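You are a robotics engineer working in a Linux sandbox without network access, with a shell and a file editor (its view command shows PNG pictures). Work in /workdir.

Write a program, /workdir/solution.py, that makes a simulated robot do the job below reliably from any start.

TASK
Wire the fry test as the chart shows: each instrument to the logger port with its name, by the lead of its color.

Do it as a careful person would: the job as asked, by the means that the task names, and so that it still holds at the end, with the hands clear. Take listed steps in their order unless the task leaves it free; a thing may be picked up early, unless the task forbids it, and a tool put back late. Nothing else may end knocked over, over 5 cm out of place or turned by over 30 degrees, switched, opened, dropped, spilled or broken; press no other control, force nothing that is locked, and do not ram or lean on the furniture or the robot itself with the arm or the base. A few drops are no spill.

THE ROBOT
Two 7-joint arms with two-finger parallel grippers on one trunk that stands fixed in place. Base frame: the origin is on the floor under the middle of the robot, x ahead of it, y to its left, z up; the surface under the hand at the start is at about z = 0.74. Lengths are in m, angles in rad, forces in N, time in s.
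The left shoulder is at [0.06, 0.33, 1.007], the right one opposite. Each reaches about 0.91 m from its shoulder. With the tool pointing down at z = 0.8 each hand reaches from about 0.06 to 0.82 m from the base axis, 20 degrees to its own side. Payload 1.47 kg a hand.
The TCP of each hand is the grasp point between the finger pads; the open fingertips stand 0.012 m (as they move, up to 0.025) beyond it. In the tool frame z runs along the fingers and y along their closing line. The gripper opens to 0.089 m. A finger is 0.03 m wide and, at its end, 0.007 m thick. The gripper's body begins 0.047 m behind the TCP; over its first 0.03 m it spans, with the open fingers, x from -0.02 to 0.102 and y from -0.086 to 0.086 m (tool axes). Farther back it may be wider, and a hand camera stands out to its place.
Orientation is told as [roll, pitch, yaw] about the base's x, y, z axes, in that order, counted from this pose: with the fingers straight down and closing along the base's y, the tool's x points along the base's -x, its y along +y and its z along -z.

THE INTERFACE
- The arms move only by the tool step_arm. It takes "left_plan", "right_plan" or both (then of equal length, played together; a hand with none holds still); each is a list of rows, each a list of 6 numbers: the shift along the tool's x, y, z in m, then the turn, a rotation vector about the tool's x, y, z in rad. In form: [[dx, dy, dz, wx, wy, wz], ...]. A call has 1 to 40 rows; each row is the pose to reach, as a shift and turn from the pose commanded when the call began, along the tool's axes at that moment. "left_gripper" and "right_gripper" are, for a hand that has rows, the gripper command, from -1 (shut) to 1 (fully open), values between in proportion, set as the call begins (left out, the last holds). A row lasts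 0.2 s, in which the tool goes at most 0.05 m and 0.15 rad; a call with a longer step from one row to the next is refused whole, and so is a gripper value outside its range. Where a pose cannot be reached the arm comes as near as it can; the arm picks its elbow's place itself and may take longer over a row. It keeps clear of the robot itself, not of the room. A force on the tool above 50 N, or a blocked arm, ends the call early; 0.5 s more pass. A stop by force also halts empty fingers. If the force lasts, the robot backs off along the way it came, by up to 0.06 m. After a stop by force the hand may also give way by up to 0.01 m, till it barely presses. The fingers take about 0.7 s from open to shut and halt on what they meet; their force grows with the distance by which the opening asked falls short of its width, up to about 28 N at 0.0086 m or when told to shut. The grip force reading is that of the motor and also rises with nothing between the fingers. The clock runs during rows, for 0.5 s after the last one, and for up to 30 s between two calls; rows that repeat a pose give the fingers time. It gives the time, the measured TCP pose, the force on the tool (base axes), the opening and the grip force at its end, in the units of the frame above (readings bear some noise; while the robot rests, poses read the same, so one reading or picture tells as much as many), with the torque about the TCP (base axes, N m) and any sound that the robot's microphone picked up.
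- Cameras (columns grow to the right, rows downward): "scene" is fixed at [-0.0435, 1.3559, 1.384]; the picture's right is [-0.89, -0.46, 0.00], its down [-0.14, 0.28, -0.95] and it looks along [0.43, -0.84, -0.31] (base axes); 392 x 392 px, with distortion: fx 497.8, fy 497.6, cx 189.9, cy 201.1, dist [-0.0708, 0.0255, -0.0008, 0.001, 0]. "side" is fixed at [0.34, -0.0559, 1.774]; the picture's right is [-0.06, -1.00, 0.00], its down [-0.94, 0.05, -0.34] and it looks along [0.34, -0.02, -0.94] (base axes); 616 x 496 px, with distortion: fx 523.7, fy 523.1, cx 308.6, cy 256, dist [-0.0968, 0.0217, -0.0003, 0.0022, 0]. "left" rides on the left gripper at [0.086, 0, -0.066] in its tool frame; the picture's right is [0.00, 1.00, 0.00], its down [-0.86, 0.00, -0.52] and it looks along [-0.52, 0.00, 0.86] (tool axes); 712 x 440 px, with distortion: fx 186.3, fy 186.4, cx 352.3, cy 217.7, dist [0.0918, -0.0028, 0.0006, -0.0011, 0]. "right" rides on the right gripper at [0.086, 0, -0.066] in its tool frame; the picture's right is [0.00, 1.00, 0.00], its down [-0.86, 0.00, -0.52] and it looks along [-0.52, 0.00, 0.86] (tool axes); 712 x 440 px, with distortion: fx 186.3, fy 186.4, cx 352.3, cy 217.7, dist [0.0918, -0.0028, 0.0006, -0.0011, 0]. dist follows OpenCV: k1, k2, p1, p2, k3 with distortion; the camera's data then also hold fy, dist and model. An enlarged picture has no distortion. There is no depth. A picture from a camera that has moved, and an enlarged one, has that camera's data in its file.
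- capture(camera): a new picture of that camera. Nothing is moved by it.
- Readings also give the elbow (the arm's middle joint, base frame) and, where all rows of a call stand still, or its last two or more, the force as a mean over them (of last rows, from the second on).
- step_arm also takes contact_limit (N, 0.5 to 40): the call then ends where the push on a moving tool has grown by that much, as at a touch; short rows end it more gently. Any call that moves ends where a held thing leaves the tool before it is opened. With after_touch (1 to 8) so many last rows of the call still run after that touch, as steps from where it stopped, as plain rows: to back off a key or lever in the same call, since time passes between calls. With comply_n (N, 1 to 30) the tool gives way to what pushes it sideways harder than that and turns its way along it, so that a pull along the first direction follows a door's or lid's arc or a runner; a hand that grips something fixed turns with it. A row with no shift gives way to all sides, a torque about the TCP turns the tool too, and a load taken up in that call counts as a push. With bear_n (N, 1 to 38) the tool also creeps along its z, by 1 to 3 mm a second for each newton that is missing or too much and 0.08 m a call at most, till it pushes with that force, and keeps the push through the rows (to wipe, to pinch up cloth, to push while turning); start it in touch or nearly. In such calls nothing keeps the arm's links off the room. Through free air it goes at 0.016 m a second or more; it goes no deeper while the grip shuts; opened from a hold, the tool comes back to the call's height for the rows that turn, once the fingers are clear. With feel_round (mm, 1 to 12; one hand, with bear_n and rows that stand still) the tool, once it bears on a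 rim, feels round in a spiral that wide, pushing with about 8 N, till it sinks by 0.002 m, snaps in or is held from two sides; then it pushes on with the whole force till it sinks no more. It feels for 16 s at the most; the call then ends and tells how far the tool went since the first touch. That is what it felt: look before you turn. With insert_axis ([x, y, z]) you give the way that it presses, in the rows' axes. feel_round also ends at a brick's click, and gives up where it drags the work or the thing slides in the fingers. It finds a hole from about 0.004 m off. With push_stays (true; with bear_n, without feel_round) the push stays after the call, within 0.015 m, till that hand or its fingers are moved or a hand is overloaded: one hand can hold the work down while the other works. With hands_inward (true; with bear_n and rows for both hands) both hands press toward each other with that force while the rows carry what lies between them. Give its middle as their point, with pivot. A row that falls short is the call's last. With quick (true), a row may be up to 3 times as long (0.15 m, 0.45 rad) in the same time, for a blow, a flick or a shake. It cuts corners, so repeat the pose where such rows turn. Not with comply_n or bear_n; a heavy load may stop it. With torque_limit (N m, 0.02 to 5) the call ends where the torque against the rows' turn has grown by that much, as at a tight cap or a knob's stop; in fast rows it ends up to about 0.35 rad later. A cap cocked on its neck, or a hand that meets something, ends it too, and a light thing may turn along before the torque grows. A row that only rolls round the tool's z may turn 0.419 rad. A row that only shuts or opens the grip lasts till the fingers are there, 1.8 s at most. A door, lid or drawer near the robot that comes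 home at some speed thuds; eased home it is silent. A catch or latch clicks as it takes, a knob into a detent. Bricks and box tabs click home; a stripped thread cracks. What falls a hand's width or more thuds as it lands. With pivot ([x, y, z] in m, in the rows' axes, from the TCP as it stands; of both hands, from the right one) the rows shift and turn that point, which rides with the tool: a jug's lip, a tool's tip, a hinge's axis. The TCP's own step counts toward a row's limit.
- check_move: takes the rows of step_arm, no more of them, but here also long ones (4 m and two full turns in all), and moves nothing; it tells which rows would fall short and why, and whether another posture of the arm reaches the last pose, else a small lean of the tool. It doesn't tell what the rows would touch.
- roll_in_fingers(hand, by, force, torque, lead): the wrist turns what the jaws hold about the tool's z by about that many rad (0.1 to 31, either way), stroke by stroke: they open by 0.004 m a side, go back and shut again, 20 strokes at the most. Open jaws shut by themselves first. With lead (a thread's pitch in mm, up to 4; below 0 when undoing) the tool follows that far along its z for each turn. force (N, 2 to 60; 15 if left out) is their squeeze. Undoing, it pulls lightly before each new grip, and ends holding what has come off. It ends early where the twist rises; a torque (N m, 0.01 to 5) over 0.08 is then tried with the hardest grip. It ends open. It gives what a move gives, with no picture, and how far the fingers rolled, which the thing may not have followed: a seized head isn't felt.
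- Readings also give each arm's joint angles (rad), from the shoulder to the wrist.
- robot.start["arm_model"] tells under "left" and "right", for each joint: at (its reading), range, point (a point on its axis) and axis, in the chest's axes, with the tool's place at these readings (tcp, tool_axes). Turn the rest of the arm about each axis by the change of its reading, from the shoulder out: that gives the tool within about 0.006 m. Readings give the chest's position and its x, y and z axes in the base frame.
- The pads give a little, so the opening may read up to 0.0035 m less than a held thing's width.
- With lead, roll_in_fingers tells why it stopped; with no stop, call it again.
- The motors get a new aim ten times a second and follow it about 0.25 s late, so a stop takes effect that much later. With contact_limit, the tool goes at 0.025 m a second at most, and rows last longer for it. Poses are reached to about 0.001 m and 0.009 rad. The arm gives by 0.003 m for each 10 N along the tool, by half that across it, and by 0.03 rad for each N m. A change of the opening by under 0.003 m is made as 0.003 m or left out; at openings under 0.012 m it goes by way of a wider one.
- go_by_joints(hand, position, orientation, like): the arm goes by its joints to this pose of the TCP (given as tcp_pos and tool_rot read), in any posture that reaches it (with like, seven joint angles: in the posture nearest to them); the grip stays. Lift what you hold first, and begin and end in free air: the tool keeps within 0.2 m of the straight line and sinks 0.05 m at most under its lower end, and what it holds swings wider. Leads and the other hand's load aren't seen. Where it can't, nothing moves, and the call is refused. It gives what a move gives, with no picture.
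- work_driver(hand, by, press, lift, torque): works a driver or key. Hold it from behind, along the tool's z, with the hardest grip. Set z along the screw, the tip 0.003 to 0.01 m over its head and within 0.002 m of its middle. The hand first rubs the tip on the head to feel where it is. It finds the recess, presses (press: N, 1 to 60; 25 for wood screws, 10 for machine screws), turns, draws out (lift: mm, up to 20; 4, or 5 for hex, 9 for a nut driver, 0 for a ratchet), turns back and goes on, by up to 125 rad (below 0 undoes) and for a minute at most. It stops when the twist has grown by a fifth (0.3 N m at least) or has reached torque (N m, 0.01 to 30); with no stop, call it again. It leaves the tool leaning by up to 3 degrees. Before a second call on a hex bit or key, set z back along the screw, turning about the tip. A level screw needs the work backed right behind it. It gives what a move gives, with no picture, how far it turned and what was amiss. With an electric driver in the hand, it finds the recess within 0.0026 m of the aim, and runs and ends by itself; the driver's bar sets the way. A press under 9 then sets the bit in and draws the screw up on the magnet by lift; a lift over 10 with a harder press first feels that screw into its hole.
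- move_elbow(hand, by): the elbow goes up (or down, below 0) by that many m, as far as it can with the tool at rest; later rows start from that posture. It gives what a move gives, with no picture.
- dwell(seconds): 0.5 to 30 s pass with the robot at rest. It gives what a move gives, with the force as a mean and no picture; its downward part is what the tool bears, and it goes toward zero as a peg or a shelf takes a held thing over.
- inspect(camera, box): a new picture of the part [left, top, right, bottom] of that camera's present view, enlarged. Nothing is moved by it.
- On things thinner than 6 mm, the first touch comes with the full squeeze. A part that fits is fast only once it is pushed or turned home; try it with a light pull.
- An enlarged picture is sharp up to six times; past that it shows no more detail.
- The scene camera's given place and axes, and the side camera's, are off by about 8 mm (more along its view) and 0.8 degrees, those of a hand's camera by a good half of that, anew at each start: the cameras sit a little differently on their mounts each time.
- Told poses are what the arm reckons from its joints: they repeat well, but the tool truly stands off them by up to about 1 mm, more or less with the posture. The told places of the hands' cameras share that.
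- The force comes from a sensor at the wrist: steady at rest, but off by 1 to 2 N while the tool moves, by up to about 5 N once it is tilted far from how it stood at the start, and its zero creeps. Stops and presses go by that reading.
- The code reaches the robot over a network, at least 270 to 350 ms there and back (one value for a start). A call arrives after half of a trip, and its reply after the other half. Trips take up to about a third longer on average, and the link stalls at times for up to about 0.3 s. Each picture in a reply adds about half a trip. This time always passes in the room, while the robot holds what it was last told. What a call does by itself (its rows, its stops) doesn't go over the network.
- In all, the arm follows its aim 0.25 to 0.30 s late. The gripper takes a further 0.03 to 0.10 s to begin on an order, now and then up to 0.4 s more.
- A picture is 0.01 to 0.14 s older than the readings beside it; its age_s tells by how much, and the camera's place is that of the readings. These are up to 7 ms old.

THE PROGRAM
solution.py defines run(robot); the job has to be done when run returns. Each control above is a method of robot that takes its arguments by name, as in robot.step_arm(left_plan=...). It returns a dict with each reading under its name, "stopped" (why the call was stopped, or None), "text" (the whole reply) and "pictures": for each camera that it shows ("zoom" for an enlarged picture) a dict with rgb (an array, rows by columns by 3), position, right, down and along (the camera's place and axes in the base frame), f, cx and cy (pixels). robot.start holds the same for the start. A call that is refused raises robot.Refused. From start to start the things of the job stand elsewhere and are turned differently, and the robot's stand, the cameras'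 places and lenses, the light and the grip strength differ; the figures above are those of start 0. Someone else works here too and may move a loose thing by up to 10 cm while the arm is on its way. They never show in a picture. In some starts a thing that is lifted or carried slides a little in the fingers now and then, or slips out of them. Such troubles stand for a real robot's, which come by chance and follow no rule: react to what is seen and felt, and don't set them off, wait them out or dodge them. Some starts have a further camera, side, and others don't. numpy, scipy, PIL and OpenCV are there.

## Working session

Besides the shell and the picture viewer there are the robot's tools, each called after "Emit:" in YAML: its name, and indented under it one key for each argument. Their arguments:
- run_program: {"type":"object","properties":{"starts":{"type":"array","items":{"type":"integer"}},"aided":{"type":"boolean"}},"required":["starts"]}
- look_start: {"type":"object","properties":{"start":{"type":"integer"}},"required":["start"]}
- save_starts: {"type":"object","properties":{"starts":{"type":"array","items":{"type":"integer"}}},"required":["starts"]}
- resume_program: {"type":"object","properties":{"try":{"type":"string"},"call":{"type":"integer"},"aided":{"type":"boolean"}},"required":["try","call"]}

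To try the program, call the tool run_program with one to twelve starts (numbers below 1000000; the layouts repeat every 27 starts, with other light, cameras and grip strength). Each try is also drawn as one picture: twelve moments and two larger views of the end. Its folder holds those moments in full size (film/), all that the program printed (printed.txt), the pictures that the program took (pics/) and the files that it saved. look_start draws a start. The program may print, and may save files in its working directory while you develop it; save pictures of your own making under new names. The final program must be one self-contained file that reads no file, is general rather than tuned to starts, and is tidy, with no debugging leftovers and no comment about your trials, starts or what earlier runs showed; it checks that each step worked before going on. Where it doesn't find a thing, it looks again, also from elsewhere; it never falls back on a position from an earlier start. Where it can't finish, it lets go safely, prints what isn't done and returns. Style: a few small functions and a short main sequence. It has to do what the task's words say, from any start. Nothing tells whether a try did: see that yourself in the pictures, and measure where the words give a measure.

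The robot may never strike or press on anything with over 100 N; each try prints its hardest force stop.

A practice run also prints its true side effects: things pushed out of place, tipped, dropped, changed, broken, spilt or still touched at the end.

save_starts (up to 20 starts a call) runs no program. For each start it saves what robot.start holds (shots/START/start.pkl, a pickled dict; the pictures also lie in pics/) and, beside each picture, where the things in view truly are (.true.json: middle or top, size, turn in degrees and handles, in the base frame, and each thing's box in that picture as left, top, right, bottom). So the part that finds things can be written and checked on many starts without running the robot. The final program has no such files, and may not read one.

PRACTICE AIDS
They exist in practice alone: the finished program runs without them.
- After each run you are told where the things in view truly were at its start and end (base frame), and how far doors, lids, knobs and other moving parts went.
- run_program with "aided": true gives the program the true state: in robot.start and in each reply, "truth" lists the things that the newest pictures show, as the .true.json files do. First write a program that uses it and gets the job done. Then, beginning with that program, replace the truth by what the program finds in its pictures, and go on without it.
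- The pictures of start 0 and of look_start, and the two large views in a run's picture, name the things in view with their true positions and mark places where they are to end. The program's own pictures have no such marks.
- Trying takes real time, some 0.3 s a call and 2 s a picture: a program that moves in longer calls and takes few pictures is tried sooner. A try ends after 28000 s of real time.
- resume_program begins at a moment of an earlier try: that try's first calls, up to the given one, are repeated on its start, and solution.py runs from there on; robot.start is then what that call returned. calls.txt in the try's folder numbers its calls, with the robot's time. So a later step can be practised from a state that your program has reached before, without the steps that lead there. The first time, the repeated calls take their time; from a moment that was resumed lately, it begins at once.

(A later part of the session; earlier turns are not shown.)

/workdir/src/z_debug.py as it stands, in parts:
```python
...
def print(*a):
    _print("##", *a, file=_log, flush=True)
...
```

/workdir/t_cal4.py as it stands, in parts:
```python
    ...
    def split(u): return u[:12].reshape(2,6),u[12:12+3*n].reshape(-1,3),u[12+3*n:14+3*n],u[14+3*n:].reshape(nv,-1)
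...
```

Emit:
run_program:
  starts: [540001,540002,540003,540005,540006,540007,540010,540011,540013,540021,540023,540026]

```text
start 540001: the program ran to its end; ended at 782 s after 445 calls; force stops 0; side effects: none; picture: runs/026_start540001/film.png
truly, at the start (base frame, m): yellow lead middle [0.565, 0.258, 0.743]; yellow plug middle [0.624, 0.423, 0.746], turned -82.0 degrees; yellow plug middle [0.669, 0.116, 0.746], turned -82.0 degrees; red lead middle [0.649, 0.338, 0.743]; red plug middle [0.745, 0.414, 0.746], turned -116.0 degrees; red plug middle [0.65, 0.215, 0.746], turned -116.0 degrees; green lead middle [0.605, -0.16, 0.743]; green plug middle [0.664, -0.048, 0.746], turned -92.0 degrees; green plug middle [0.654, -0.278, 0.746], turned -92.0 degrees; white lead middle [0.535, -0.154, 0.743]; white plug middle [0.626, 0.001, 0.745], turned -94.0 degrees; white plug middle [0.602, -0.32, 0.745], turned -94.0 degrees; blue lead middle [0.524, -0.142, 0.743]; blue plug middle [0.646, 0.059, 0.745], turned -94.0 degrees; blue plug middle [0.617, -0.358, 0.745], turned -94.0 degrees
truly, at the end (base frame, m): yellow lead middle [0.589, 0.236, 0.757]; yellow plug middle [0.703, 0.32, 0.776], turned -90.0 degrees; yellow plug middle [0.703, 0.154, 0.776], turned -90.0 degrees; red lead middle [0.621, 0.171, 0.764]; red plug middle [0.703, 0.235, 0.776], turned -90.0 degrees; red plug middle [0.703, 0.112, 0.776], turned -89.0 degrees; green lead middle [0.624, -0.011, 0.766]; green plug middle [0.703, 0.07, 0.776], turned -91.0 degrees; green plug middle [0.703, -0.095, 0.776], turned -90.0 degrees; white lead middle [0.591, -0.08, 0.757]; white plug middle [0.7, 0.028, 0.776], turned -90.0 degrees; white plug middle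 [0.7, -0.185, 0.776], turned -90.0 degrees; blue lead middle [0.556, -0.151, 0.753]; blue plug middle [0.7, -0.014, 0.776], turned -90.0 degrees; blue plug middle [0.7, -0.275, 0.776], turned -90.0 degrees; wiring chart middle [0.979, 0.117, 0.873], turned -84.0 degrees

start 540002: the program ran to its end; ended at 820 s after 454 calls; force stops 0; side effects: none; picture: runs/026_start540002/film.png
truly, at the start (base frame, m): yellow lead middle [0.502, 0.224, 0.743]; yellow plug middle [0.606, 0.365, 0.746], turned -98.0 degrees; yellow plug middle [0.561, 0.058, 0.746], turned -98.0 degrees; red lead middle [0.568, 0.186, 0.743]; red plug middle [0.611, 0.301, 0.746], turned -85.0 degrees; red plug middle [0.632, 0.082, 0.746], turned -85.0 degrees; green lead middle [0.567, -0.183, 0.744]; green plug middle [0.624, -0.072, 0.746], turned -93.0 degrees; green plug middle [0.625, -0.288, 0.747], turned -80.0 degrees; white lead middle [0.568, -0.185, 0.744]; white plug middle [0.637, -0.033, 0.745], turned -95.0 degrees; white plug middle [0.656, -0.353, 0.745], turned -98.0 degrees; blue lead middle [0.467, -0.195, 0.705]; blue plug middle [0.561, 0.014, 0.747], turned -84.0 degrees; blue plug middle [0.566, -0.4, 0.747], turned -95.0 degrees
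truly, at the end (base frame, m): yellow lead middle [0.589, 0.183, 0.758]; yellow plug middle [0.703, 0.27, 0.776], turned -90.0 degrees; yellow plug middle [0.703, 0.104, 0.776], turned -90.0 degrees; red lead middle [0.629, 0.139, 0.76]; red plug middle [0.703, 0.185, 0.776], turned -90.0 degrees; red plug middle [0.703, 0.062, 0.776], turned -89.0 degrees; green lead middle [0.629, -0.071, 0.763]; green plug middle [0.703, 0.02, 0.776], turned -91.0 degrees; green plug middle [0.703, -0.145, 0.776], turned -90.0 degrees; white lead middle [0.609, -0.151, 0.757]; white plug middle [0.7, -0.022, 0.776], turned -90.0 degrees; white plug middle [0.7, -0.235, 0.776], turned -90.0 degrees; blue lead middle [0.557, -0.191, 0.753]; blue plug middle [0.7, -0.064, 0.776], turned -91.0 degrees; blue plug middle [0.7, -0.325, 0.776], turned -90.0 degrees

start 540003: the program ran to its end; ended at 908 s after 508 calls; force stops 0; side effects: none; picture: runs/026_start540003/film.png
truly, at the start (base frame, m): yellow lead middle [0.516, 0.172, 0.743]; yellow plug middle [0.585, 0.333, 0.746], turned -85.0 degrees; yellow plug middle [0.61, 0.024, 0.746], turned -85.0 degrees; red lead middle [0.609, 0.207, 0.743]; red plug middle [0.687, 0.302, 0.746], turned -103.0 degrees; red plug middle [0.637, 0.088, 0.746], turned -103.0 degrees; green lead middle [0.549, -0.185, 0.745]; green plug middle [0.576, -0.062, 0.747], turned -79.0 degrees; green plug middle [0.628, -0.285, 0.747], turned -77.0 degrees; white lead middle [0.588, -0.26, 0.743]; white plug middle [0.671, -0.101, 0.745], turned -91.0 degrees; white plug middle [0.664, -0.423, 0.745], turned -91.0 degrees; blue lead middle [0.532, -0.241, 0.743]; blue plug middle [0.665, -0.048, 0.745], turned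 -96.0 degrees; blue plug middle [0.62, -0.463, 0.745], turned -96.0 degrees
truly, at the end (base frame, m): yellow lead middle [0.589, 0.136, 0.756]; yellow plug middle [0.703, 0.22, 0.776], turned -90.0 degrees; yellow plug middle [0.703, 0.054, 0.776], turned -90.0 degrees; red lead middle [0.621, 0.071, 0.764]; red plug middle [0.703, 0.135, 0.776], turned -91.0 degrees; red plug middle [0.703, 0.012, 0.776], turned -89.0 degrees; green lead middle [0.624, -0.111, 0.764]; green plug middle [0.703, -0.03, 0.776], turned -90.0 degrees; green plug middle [0.703, -0.195, 0.776], turned -90.0 degrees; white lead middle [0.591, -0.18, 0.756]; white plug middle [0.7, -0.072, 0.775], turned -90.0 degrees; white plug middle [0.7, -0.285, 0.776], turned -90.0 degrees; blue lead middle [0.556, -0.25, 0.753]; blue plug middle [0.7, -0.114, 0.776], turned -90.0 degrees; blue plug middle [0.7, -0.375, 0.776], turned -90.0 degrees

start 540005: the program ran to its end; ended at 776 s after 442 calls; force stops 0; side effects: none; picture: runs/026_start540005/film.png
truly, at the start (base frame, m): yellow lead middle [0.546, 0.141, 0.743]; yellow plug middle [0.582, 0.313, 0.746], turned -74.0 degrees; yellow plug middle [0.668, 0.015, 0.746], turned -74.0 degrees; red lead middle [0.602, 0.22, 0.743]; red plug middle [0.666, 0.325, 0.746], turned -96.0 degrees; red plug middle [0.644, 0.106, 0.746], turned -96.0 degrees; green lead middle [0.588, -0.264, 0.743]; green plug middle [0.616, -0.14, 0.746], turned -78.0 degrees; green plug middle [0.665, -0.365, 0.746], turned -78.0 degrees; white lead middle [0.566, -0.259, 0.743]; white plug middle [0.633, -0.092, 0.745], turned -86.0 degrees; white plug middle [0.658, -0.413, 0.745], turned -86.0 degrees; blue lead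 middle [0.527, -0.241, 0.743]; blue plug middle [0.632, -0.031, 0.745], turned -89.0 degrees; blue plug middle [0.636, -0.449, 0.745], turned -89.0 degrees
truly, at the end (base frame, m): yellow lead middle [0.589, 0.136, 0.757]; yellow plug middle [0.703, 0.22, 0.776], turned -90.0 degrees; yellow plug middle [0.703, 0.054, 0.776], turned -90.0 degrees; red lead middle [0.621, 0.071, 0.764]; red plug middle [0.703, 0.135, 0.776], turned -90.0 degrees; red plug middle [0.703, 0.012, 0.776], turned -89.0 degrees; green lead middle [0.624, -0.111, 0.766]; green plug middle [0.703, -0.03, 0.776], turned -91.0 degrees; green plug middle [0.703, -0.195, 0.776], turned -90.0 degrees; white lead middle [0.591, -0.18, 0.757]; white plug middle [0.7, -0.072, 0.776], turned -90.0 degrees; white plug middle [0.7, -0.285, 0.776], turned -90.0 degrees; blue lead middle [0.556, -0.25, 0.753]; blue plug middle [0.7, -0.114, 0.776], turned -90.0 degrees; blue plug middle [0.7, -0.375, 0.776], turned -90.0 degrees

start 540006: the program ran to its end; ended at 863 s after 471 calls; force stops 0; side effects: none; picture: runs/026_start540006/film.png
truly, at the start (base frame, m): yellow lead middle [0.583, 0.267, 0.743]; yellow plug middle [0.663, 0.424, 0.746], turned -89.0 degrees; yellow plug middle [0.668, 0.114, 0.746], turned -89.0 degrees; red lead middle [0.537, 0.207, 0.743]; red plug middle [0.599, 0.313, 0.747], turned -94.0 degrees; red plug middle [0.583, 0.093, 0.746], turned -94.0 degrees; green lead middle [0.559, -0.144, 0.743]; green plug middle [0.619, -0.032, 0.746], turned -93.0 degrees; green plug middle [0.607, -0.262, 0.746], turned -93.0 degrees; white lead middle [0.54, -0.133, 0.743]; white plug middle [0.648, 0.011, 0.745], turned -101.0 degrees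; white plug middle [0.589, -0.306, 0.745], turned -101.0 degrees; blue lead middle [0.501, -0.159, 0.743]; blue plug middle [0.607, 0.051, 0.745], turned -90.0 degrees; blue plug middle [0.61, -0.367, 0.745], turned -90.0 degrees
truly, at the end (base frame, m): yellow lead middle [0.589, 0.235, 0.756]; yellow plug middle [0.703, 0.32, 0.776], turned -90.0 degrees; yellow plug middle [0.703, 0.154, 0.776], turned -90.0 degrees; red lead middle [0.621, 0.171, 0.764]; red plug middle [0.703, 0.235, 0.776], turned -91.0 degrees; red plug middle [0.703, 0.112, 0.776], turned -90.0 degrees; green lead middle [0.624, -0.011, 0.766]; green plug middle [0.703, 0.07, 0.776], turned -90.0 degrees; green plug middle [0.703, -0.095, 0.776], turned -90.0 degrees; white lead middle [0.591, -0.078, 0.756]; white plug middle [0.7, 0.028, 0.776], turned -90.0 degrees; white plug middle [0.7, -0.185, 0.776], turned -90.0 degrees; blue lead middle [0.556, -0.152, 0.753]; blue plug middle [0.7, -0.014, 0.776], turned -90.0 degrees; blue plug middle [0.7, -0.275, 0.776], turned -90.0 degrees

start 540007: the program ran to its end; ended at 852 s after 465 calls; force stops 0; side effects: none; picture: runs/026_start540007/film.png
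truly, at the start (base frame, m): yellow lead middle [0.551, 0.343, 0.743]; yellow plug middle [0.659, 0.481, 0.746], turned -100.0 degrees; yellow plug middle [0.604, 0.176, 0.746], turned -100.0 degrees; red lead middle [0.591, 0.322, 0.743]; red plug middle [0.641, 0.434, 0.746], turned -88.0 degrees; red plug middle [0.648, 0.214, 0.746], turned -88.0 degrees; green lead middle [0.596, -0.114, 0.743]; green plug middle [0.644, 0.004, 0.746], turned -87.0 degrees; green plug middle [0.656, -0.226, 0.746], turned -87.0 degrees; white lead middle [0.562, -0.125, 0.743]; white plug middle [0.606, 0.049, 0.745], turned -78.0 degrees; white plug middle [0.672, -0.266, 0.745], turned -78.0 degrees; blue lead middle [0.478, -0.093, 0.708]; blue plug middle [0.564, 0.119, 0.747], turned -81.0 degrees; blue plug middle [0.585, -0.294, 0.747], turned -92.0 degrees
truly, at the end (base frame, m): yellow lead middle [0.589, 0.285, 0.757]; yellow plug middle [0.703, 0.37, 0.776], turned -90.0 degrees; yellow plug middle [0.703, 0.204, 0.776], turned -90.0 degrees; red lead middle [0.621, 0.221, 0.764]; red plug middle [0.703, 0.285, 0.776], turned -91.0 degrees; red plug middle [0.703, 0.162, 0.776], turned -89.0 degrees; green lead middle [0.624, 0.039, 0.765]; green plug middle [0.703, 0.12, 0.776], turned -91.0 degrees; green plug middle [0.703, -0.045, 0.776], turned -90.0 degrees; white lead middle [0.591, -0.027, 0.756]; white plug middle [0.7, 0.078, 0.775], turned -91.0 degrees; white plug middle [0.7, -0.135, 0.776], turned -90.0 degrees; blue lead middle [0.556, -0.092, 0.753]; blue plug middle [0.7, 0.036, 0.776], turned -90.0 degrees; blue plug middle [0.7, -0.225, 0.776], turned -90.0 degrees

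start 540010: the program ran to its end; ended at 783 s after 442 calls; force stops 0; side effects: none; picture: runs/026_start540010/film.png
truly, at the start (base frame, m): yellow lead middle [0.495, 0.204, 0.743]; yellow plug middle [0.567, 0.364, 0.746], turned -86.0 degrees; yellow plug middle [0.587, 0.054, 0.746], turned -86.0 degrees; red lead middle [0.594, 0.176, 0.743]; red plug middle [0.625, 0.295, 0.746], turned -79.0 degrees; red plug middle [0.668, 0.079, 0.746], turned -79.0 degrees; green lead middle [0.563, -0.192, 0.745]; green plug middle [0.607, -0.078, 0.747], turned -90.0 degrees; green plug middle [0.629, -0.301, 0.747], turned -84.0 degrees; white lead middle [0.578, -0.209, 0.743]; white plug middle [0.65, -0.045, 0.745], turned -88.0 degrees; white plug middle [0.663, -0.367, 0.745], turned -88.0 degrees; blue lead middle [0.539, -0.217, 0.743]; blue plug middle [0.624, 0.002, 0.745], turned -84.0 degrees; blue plug middle [0.667, -0.414, 0.745], turned -84.0 degrees
truly, at the end (base frame, m): yellow lead middle [0.589, 0.184, 0.757]; yellow plug middle [0.703, 0.27, 0.776], turned -90.0 degrees; yellow plug middle [0.703, 0.104, 0.776], turned -89.0 degrees; red lead middle [0.623, 0.122, 0.759]; red plug middle [0.703, 0.185, 0.776], turned -90.0 degrees; red plug middle [0.703, 0.062, 0.776], turned -89.0 degrees; green lead middle [0.624, -0.061, 0.765]; green plug middle [0.703, 0.02, 0.776], turned -90.0 degrees; green plug middle [0.703, -0.145, 0.776], turned -90.0 degrees; white lead middle [0.593, -0.136, 0.756]; white plug middle [0.7, -0.022, 0.776], turned -90.0 degrees; white plug middle [0.7, -0.235, 0.776], turned -90.0 degrees; blue lead middle [0.556, -0.205, 0.752]; blue plug middle [0.7, -0.064, 0.775], turned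 -91.0 degrees; blue plug middle [0.7, -0.325, 0.776], turned -90.0 degrees

start 540011: the program ran to its end; ended at 862 s after 490 calls; force stops 0; side effects: none; picture: runs/026_start540011/film.png
truly, at the start (base frame, m): yellow lead middle [0.485, 0.238, 0.737]; yellow plug middle [0.559, 0.398, 0.746], turned -86.0 degrees; yellow plug middle [0.576, 0.088, 0.746], turned -87.0 degrees; red lead middle [0.635, 0.377, 0.743]; red plug middle [0.717, 0.467, 0.746], turned -106.0 degrees; red plug middle [0.656, 0.256, 0.746], turned -106.0 degrees; green lead middle [0.577, -0.115, 0.743]; green plug middle [0.62, 0.005, 0.746], turned -85.0 degrees; green plug middle [0.64, -0.225, 0.746], turned -85.0 degrees; white lead middle [0.569, -0.126, 0.743]; white plug middle [0.622, 0.046, 0.745], turned -81.0 degrees; white plug middle [0.673, -0.272, 0.745], turned -81.0 degrees; blue lead middle [0.461, -0.067, 0.704]; blue plug middle [0.567, 0.127, 0.748], turned -92.0 degrees; blue plug middle [0.543, -0.289, 0.746], turned -104.0 degrees
truly, at the end (base frame, m): yellow lead middle [0.637, 0.222, 0.77]; yellow plug middle [0.703, 0.37, 0.776], turned -90.0 degrees; yellow plug middle [0.703, 0.204, 0.776], turned -89.0 degrees; red lead middle [0.624, 0.22, 0.756]; red plug middle [0.703, 0.285, 0.776], turned -90.0 degrees; red plug middle [0.703, 0.162, 0.776], turned -89.0 degrees; green lead middle [0.63, 0.027, 0.761]; green plug middle [0.703, 0.12, 0.776], turned -90.0 degrees; green plug middle [0.703, -0.045, 0.776], turned -90.0 degrees; white lead middle [0.592, -0.027, 0.754]; white plug middle [0.7, 0.078, 0.776], turned -90.0 degrees; white plug middle [0.7, -0.135, 0.776], turned -90.0 degrees; blue lead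 middle [0.585, -0.042, 0.756]; blue plug middle [0.7, 0.036, 0.776], turned -91.0 degrees; blue plug middle [0.7, -0.225, 0.776], turned -90.0 degrees
blue lead: the plug didn't come along

start 540013: the program ran to its end; ended at 855 s after 472 calls; force stops 0; side effects: none; picture: runs/026_start540013/film.png
truly, at the start (base frame, m): yellow lead middle [0.584, 0.187, 0.743]; yellow plug middle [0.688, 0.328, 0.746], turned -99.0 degrees; yellow plug middle [0.642, 0.021, 0.746], turned -98.0 degrees; red lead middle [0.599, 0.177, 0.743]; red plug middle [0.646, 0.291, 0.746], turned -86.0 degrees; red plug middle [0.661, 0.071, 0.746], turned -86.0 degrees; green lead middle [0.589, -0.242, 0.743]; green plug middle [0.649, -0.13, 0.746], turned -93.0 degrees; green plug middle [0.636, -0.36, 0.746], turned -93.0 degrees; white lead middle [0.53, -0.229, 0.743]; white plug middle [0.624, -0.076, 0.745], turned -95.0 degrees; white plug middle [0.594, -0.397, 0.745], turned -95.0 degrees; blue lead middle [0.476, -0.224, 0.706]; blue plug middle [0.574, -0.016, 0.748], turned -82.0 degrees; blue plug middle [0.572, -0.43, 0.748], turned -96.0 degrees
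truly, at the end (base frame, m): yellow lead middle [0.588, 0.135, 0.757]; yellow plug middle [0.703, 0.22, 0.776], turned -90.0 degrees; yellow plug middle [0.703, 0.054, 0.776], turned -90.0 degrees; red lead middle [0.621, 0.071, 0.764]; red plug middle [0.703, 0.135, 0.776], turned -91.0 degrees; red plug middle [0.703, 0.012, 0.776], turned -89.0 degrees; green lead middle [0.624, -0.111, 0.764]; green plug middle [0.703, -0.03, 0.776], turned -91.0 degrees; green plug middle [0.703, -0.195, 0.776], turned -89.0 degrees; white lead middle [0.591, -0.178, 0.756]; white plug middle [0.7, -0.072, 0.776], turned -90.0 degrees; white plug middle [0.7, -0.285, 0.776], turned -90.0 degrees; blue lead middle [0.555, -0.239, 0.754]; blue plug middle [0.7, -0.114, 0.775], turned -91.0 degrees; blue plug middle [0.7, -0.375, 0.776], turned -90.0 degrees

start 540021: the program ran to its end; ended at 871 s after 495 calls; force stops 0; side effects: none; picture: runs/026_start540021/film.png
truly, at the start (base frame, m): yellow lead middle [0.597, 0.243, 0.743]; yellow plug middle [0.706, 0.381, 0.746], turned -100.0 degrees; yellow plug middle [0.65, 0.076, 0.746], turned -100.0 degrees; red lead middle [0.613, 0.232, 0.743]; red plug middle [0.667, 0.342, 0.746], turned -90.0 degrees; red plug middle [0.666, 0.122, 0.746], turned -90.0 degrees; green lead middle [0.596, -0.214, 0.743]; green plug middle [0.647, -0.097, 0.746], turned -88.0 degrees; green plug middle [0.653, -0.327, 0.746], turned -88.0 degrees; white lead middle [0.542, -0.203, 0.743]; white plug middle [0.632, -0.048, 0.745], turned -94.0 degrees; white plug middle [0.611, -0.369, 0.745], turned -94.0 degrees; blue lead middle [0.519, -0.213, 0.743]; blue plug middle [0.602, 0.006, 0.745],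 turned -84.0 degrees; blue plug middle [0.649, -0.409, 0.745], turned -83.0 degrees
truly, at the end (base frame, m): yellow lead middle [0.589, 0.185, 0.757]; yellow plug middle [0.703, 0.27, 0.776], turned -90.0 degrees; yellow plug middle [0.703, 0.104, 0.776], turned -90.0 degrees; red lead middle [0.621, 0.122, 0.764]; red plug middle [0.703, 0.185, 0.776], turned -91.0 degrees; red plug middle [0.703, 0.062, 0.776], turned -90.0 degrees; green lead middle [0.624, -0.061, 0.766]; green plug middle [0.703, 0.02, 0.776], turned -90.0 degrees; green plug middle [0.703, -0.145, 0.776], turned -90.0 degrees; white lead middle [0.591, -0.132, 0.757]; white plug middle [0.7, -0.022, 0.776], turned -90.0 degrees; white plug middle [0.7, -0.235, 0.776], turned -90.0 degrees; blue lead middle [0.556, -0.202, 0.753]; blue plug middle [0.7, -0.064, 0.776], turned -90.0 degrees; blue plug middle [0.7, -0.325, 0.776], turned -90.0 degrees

start 540023: the program ran to its end; ended at 874 s after 488 calls; force stops 0; side effects: none; picture: runs/026_start540023/film.png
truly, at the start (base frame, m): yellow lead middle [0.531, 0.119, 0.743]; yellow plug middle [0.614, 0.274, 0.746], turned -90.0 degrees; yellow plug middle [0.612, -0.036, 0.746], turned -90.0 degrees; red lead middle [0.634, 0.15, 0.743]; red plug middle [0.709, 0.246, 0.746], turned -102.0 degrees; red plug middle [0.663, 0.031, 0.746], turned -102.0 degrees; green lead middle [0.575, -0.285, 0.743]; green plug middle [0.649, -0.182, 0.746], turned -100.0 degrees; green plug middle [0.608, -0.408, 0.746], turned -100.0 degrees; white lead middle [0.551, -0.283, 0.743]; white plug middle [0.66, -0.14, 0.745], turned -101.0 degrees; white plug middle [0.598, -0.456, 0.745], turned -101.0 degrees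; blue lead middle [0.493, -0.294, 0.735]; blue plug middle [0.619, -0.095, 0.745], turned -95.0 degrees; blue plug middle [0.583, -0.511, 0.745], turned -95.0 degrees
truly, at the end (base frame, m): yellow lead middle [0.589, 0.085, 0.756]; yellow plug middle [0.703, 0.17, 0.776], turned -90.0 degrees; yellow plug middle [0.703, 0.004, 0.776], turned -90.0 degrees; red lead middle [0.621, 0.021, 0.764]; red plug middle [0.703, 0.085, 0.776], turned -90.0 degrees; red plug middle [0.703, -0.038, 0.776], turned -89.0 degrees; green lead middle [0.624, -0.161, 0.767]; green plug middle [0.703, -0.08, 0.776], turned -91.0 degrees; green plug middle [0.703, -0.245, 0.776], turned -90.0 degrees; white lead middle [0.591, -0.228, 0.757]; white plug middle [0.7, -0.122, 0.776], turned -90.0 degrees; white plug middle [0.7, -0.335, 0.776], turned -90.0 degrees; blue lead middle [0.555, -0.294, 0.753]; blue plug middle [0.7, -0.164, 0.776], turned -90.0 degrees; blue plug middle [0.7, -0.425, 0.776], turned -89.0 degrees

start 540026: the program ran to its end; ended at 857 s after 471 calls; force stops 0; side effects: none; picture: runs/026_start540026/film.png
truly, at the start (base frame, m): yellow lead middle [0.53, 0.135, 0.743]; yellow plug middle [0.582, 0.302, 0.746], turned -79.0 degrees; yellow plug middle [0.64, -0.002, 0.746], turned -79.0 degrees; red lead middle [0.65, 0.199, 0.743]; red plug middle [0.731, 0.291, 0.746], turned -106.0 degrees; red plug middle [0.672, 0.079, 0.746], turned -106.0 degrees; green lead middle [0.571, -0.261, 0.745]; green plug middle [0.612, -0.145, 0.747], turned -89.0 degrees; green plug middle [0.639, -0.37, 0.746], turned -86.0 degrees; white lead middle [0.572, -0.237, 0.743]; white plug middle [0.672, -0.088, 0.745],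 turned -97.0 degrees; white plug middle [0.63, -0.407, 0.745], turned -98.0 degrees; blue lead middle [0.507, -0.265, 0.742]; blue plug middle [0.595, -0.047, 0.745], turned -85.0 degrees; blue plug middle [0.633, -0.464, 0.745], turned -85.0 degrees
truly, at the end (base frame, m): yellow lead middle [0.589, 0.135, 0.757]; yellow plug middle [0.703, 0.22, 0.776], turned -90.0 degrees; yellow plug middle [0.703, 0.054, 0.776], turned -90.0 degrees; red lead middle [0.621, 0.071, 0.764]; red plug middle [0.703, 0.135, 0.776], turned -91.0 degrees; red plug middle [0.703, 0.012, 0.776], turned -89.0 degrees; green lead middle [0.624, -0.111, 0.766]; green plug middle [0.703, -0.03, 0.776], turned -91.0 degrees; green plug middle [0.703, -0.195, 0.776], turned -90.0 degrees; white lead middle [0.591, -0.182, 0.757]; white plug middle [0.7, -0.072, 0.776], turned -90.0 degrees; white plug middle [0.7, -0.285, 0.776], turned -90.0 degrees; blue lead middle [0.557, -0.252, 0.753]; blue plug middle [0.7, -0.114, 0.776], turned -90.0 degrees; blue plug middle [0.7, -0.375, 0.776], turned -89.0 degrees
```

```bash
cd /workdir; d=runs/026_start540011; cmp $d/solution.py solution.py && echo same; python3 - <<'EOF'
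L=[l.split() for l in open('/workdir/runs/026_start540011/calls.txt')]
s=''.join({'inspect':'i','step_arm':'s','go_by_joints':'\n','check_move':'c'}[l[3]] if not(l[3]=='go_by_joints' and L[k-1][3]=='go_by_joints') else f'{l[0]} ' for k,l in enumerate(L))
print(s)
EOF
ls $d/pics | grep png | wc -l; ls $d/pics | head -4
```

```text
same

2 iiiissiiiissisisisisisisssisisisisisis
42 ssiiiicssisisssssissssssssssssssss
78 ssiiiicssisisssssssss
101 ssiiiicssisisssssissssssssssssss
135 ssiiiicssisisssssisssssssssssssss
170 ssiiiicssisissssssss
192 ssiiiicssisissssssssissssssssssssssss
231 ssiiiicssisisssssss
252 ssiiiicssisisssssissssssssssssss
286 ssiiiicssisisssssissssssssssssssss
322 ssiiiicssisisssssisssssssssssssss
357 ssiiiicssisissssssssissssssssssss
392 ssiiiicssisissssssissssssssssssss
427 ssiiiicssisissssssissssssssssssssississississississississississ
122
000_left.json
000_left.png
000_right.json
000_right.png
```

```bash
cd /workdir; cmp final.py solution.py && cat > solution.py <<'EOF'
def run(robot):
    s = robot.start
    print({k: v for k, v in s.items() if k not in ("pictures", "text", "arm_model") and not any(w in k for w in ("joint", "elbow", "chest", "torque"))})
EOF
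```

```text
(no output)
```

Emit:
resume_program:
  try: "026_start540011"
  call: 186

```text
start 540011: the program ran to its end; ended at 328 s after 0 calls; force stops 0; side effects: lead scale a is still touched; picture: runs/027_start540011/film.png
truly, at the start (base frame, m): yellow lead middle [0.485, 0.238, 0.737]; yellow plug middle [0.559, 0.398, 0.746], turned -86.0 degrees; yellow plug middle [0.576, 0.088, 0.746], turned -87.0 degrees; red lead middle [0.635, 0.377, 0.743]; red plug middle [0.717, 0.467, 0.746], turned -106.0 degrees; red plug middle [0.656, 0.256, 0.746], turned -106.0 degrees; green lead middle [0.577, -0.115, 0.743]; green plug middle [0.62, 0.005, 0.746], turned -85.0 degrees; green plug middle [0.64, -0.225, 0.746], turned -85.0 degrees; white lead middle [0.569, -0.126, 0.743]; white plug middle [0.622, 0.046, 0.745], turned -81.0 degrees; white plug middle [0.673, -0.272, 0.745], turned -81.0 degrees; blue lead middle [0.461, -0.067, 0.704]; blue plug middle [0.567, 0.127, 0.748], turned -92.0 degrees; blue plug middle [0.543, -0.289, 0.746], turned -104.0 degrees
truly, at the end (base frame, m): yellow lead middle [0.485, 0.238, 0.737]; yellow plug middle [0.559, 0.398, 0.746], turned -86.0 degrees; yellow plug middle [0.576, 0.088, 0.746], turned -87.0 degrees; red lead middle [0.64, 0.27, 0.754]; red plug middle [0.68, 0.385, 0.746], turned -83.0 degrees; red plug middle [0.703, 0.162, 0.776], turned -90.0 degrees; green lead middle [0.623, 0.011, 0.76]; green plug middle [0.703, 0.12, 0.776], turned -90.0 degrees; green plug middle [0.639, -0.123, 0.747], turned -118.0 degrees; white lead middle [0.608, -0.079, 0.749]; white plug middle [0.7, 0.078, 0.776], turned -90.0 degrees; white plug middle [0.668, -0.264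, 0.745], turned -112.0 degrees; blue lead middle [0.477, -0.063, 0.73]; blue plug middle [0.621, 0.123, 0.795], turned -91.0 degrees; blue plug middle [0.542, -0.289, 0.746], turned -104.0 degrees; wiring chart middle [0.984, 0.122, 0.873], turned -110.0 degrees
{'stopped': None, 'time': 328.2, 'left_tcp_pos': [0.6101, 0.1232, 0.8222], 'left_tool_rot': [0.002, -0.306, 0.0], 'left_contact_force': [-1.5, 0.4, -0.2], 'left_finger_gap': 0.0188, 'left_grip_force': 27.6, 'right_tcp_pos': [0.5005, -0.4492, 0.9906], 'right_tool_rot': [0.0, 0.003, 0.003], 'right_contact_force': [0.0, 0.4, -0.1], 'right_finger_gap': 0.0884, 'right_grip_force': 0.1}
```

```bash
cd /workdir; cp final.py solution.py; cmp solution.py runs/026_start540011/solution.py && echo "final program restored"
```

```text
final program restored
```

```bash
cd /workdir; cat > solution.py <<'EOF'
def run(robot):
    s = robot.start
    print({k: v for k, v in s.items() if k not in ("pictures", "text", "arm_model") and not any(w in k for w in ("joint", "elbow", "chest", "torque"))})
EOF
```

```text
(no output)
```

Emit:
resume_program:
  try: "026_start540011"
  call: 247

```text
start 540011: the program ran to its end; ended at 445 s after 0 calls; force stops 0; side effects: lead scale a is still touched; picture: runs/028_start540011/film.png
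truly, at the start (base frame, m): yellow lead middle [0.485, 0.238, 0.737]; yellow plug middle [0.559, 0.398, 0.746], turned -86.0 degrees; yellow plug middle [0.576, 0.088, 0.746], turned -87.0 degrees; red lead middle [0.635, 0.377, 0.743]; red plug middle [0.717, 0.467, 0.746], turned -106.0 degrees; red plug middle [0.656, 0.256, 0.746], turned -106.0 degrees; green lead middle [0.577, -0.115, 0.743]; green plug middle [0.62, 0.005, 0.746], turned -85.0 degrees; green plug middle [0.64, -0.225, 0.746], turned -85.0 degrees; white lead middle [0.569, -0.126, 0.743]; white plug middle [0.622, 0.046, 0.745], turned -81.0 degrees; white plug middle [0.673, -0.272, 0.745], turned -81.0 degrees; blue lead middle [0.461, -0.067, 0.704]; blue plug middle [0.567, 0.127, 0.748], turned -92.0 degrees; blue plug middle [0.543, -0.289, 0.746], turned -104.0 degrees
truly, at the end (base frame, m): yellow lead middle [0.564, 0.198, 0.758]; yellow plug middle [0.553, 0.36, 0.746], turned -36.0 degrees; yellow plug middle [0.703, 0.204, 0.776], turned -90.0 degrees; red lead middle [0.64, 0.27, 0.754]; red plug middle [0.68, 0.385, 0.746], turned -83.0 degrees; red plug middle [0.703, 0.162, 0.776], turned -90.0 degrees; green lead middle [0.623, 0.011, 0.76]; green plug middle [0.703, 0.12, 0.776], turned -90.0 degrees; green plug middle [0.639, -0.123, 0.747], turned -118.0 degrees; white lead middle [0.608, -0.079, 0.749]; white plug middle [0.7, 0.078, 0.776], turned -90.0 degrees; white plug middle [0.668, -0.264, 0.745], turned -112.0 degrees; blue lead middle [0.5, -0.031, 0.742]; blue plug middle [0.645, 0.037, 0.797], turned -90.0 degrees; blue plug middle [0.531, -0.274, 0.745], turned -140.0 degrees; wiring chart middle [0.984, 0.122, 0.873], turned -110.0 degrees
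{'stopped': None, 'time': 444.8, 'left_tcp_pos': [0.635, 0.0365, 0.8219], 'left_tool_rot': [0.002, -0.309, 0.002], 'left_contact_force': [-1.0, 1.4, -0.4], 'left_finger_gap': 0.018, 'left_grip_force': 27.6, 'right_tcp_pos': [0.5003, -0.4498, 0.9894], 'right_tool_rot': [0.0, 0.0, 0.0], 'right_contact_force': [-0.5, 0.8, 0.0], 'right_finger_gap': 0.0884, 'right_grip_force': 0.2}
```

```bash
cd /workdir; cp final.py solution.py; cmp solution.py runs/026_start540011/solution.py && echo "final program restored"; sed -n 243,251p runs/026_start540011/calls.txt | tr '\n' ';'
```

```text
final program restored
243 431.0 s inspect;244 432.8 s step_arm;245 435.9 s step_arm;246 437.5 s step_arm;247 441.0 s step_arm;248 442.8 s step_arm;249 444.4 s step_arm;250 445.4 s step_arm;251 448.1 s go_by_joints;
```

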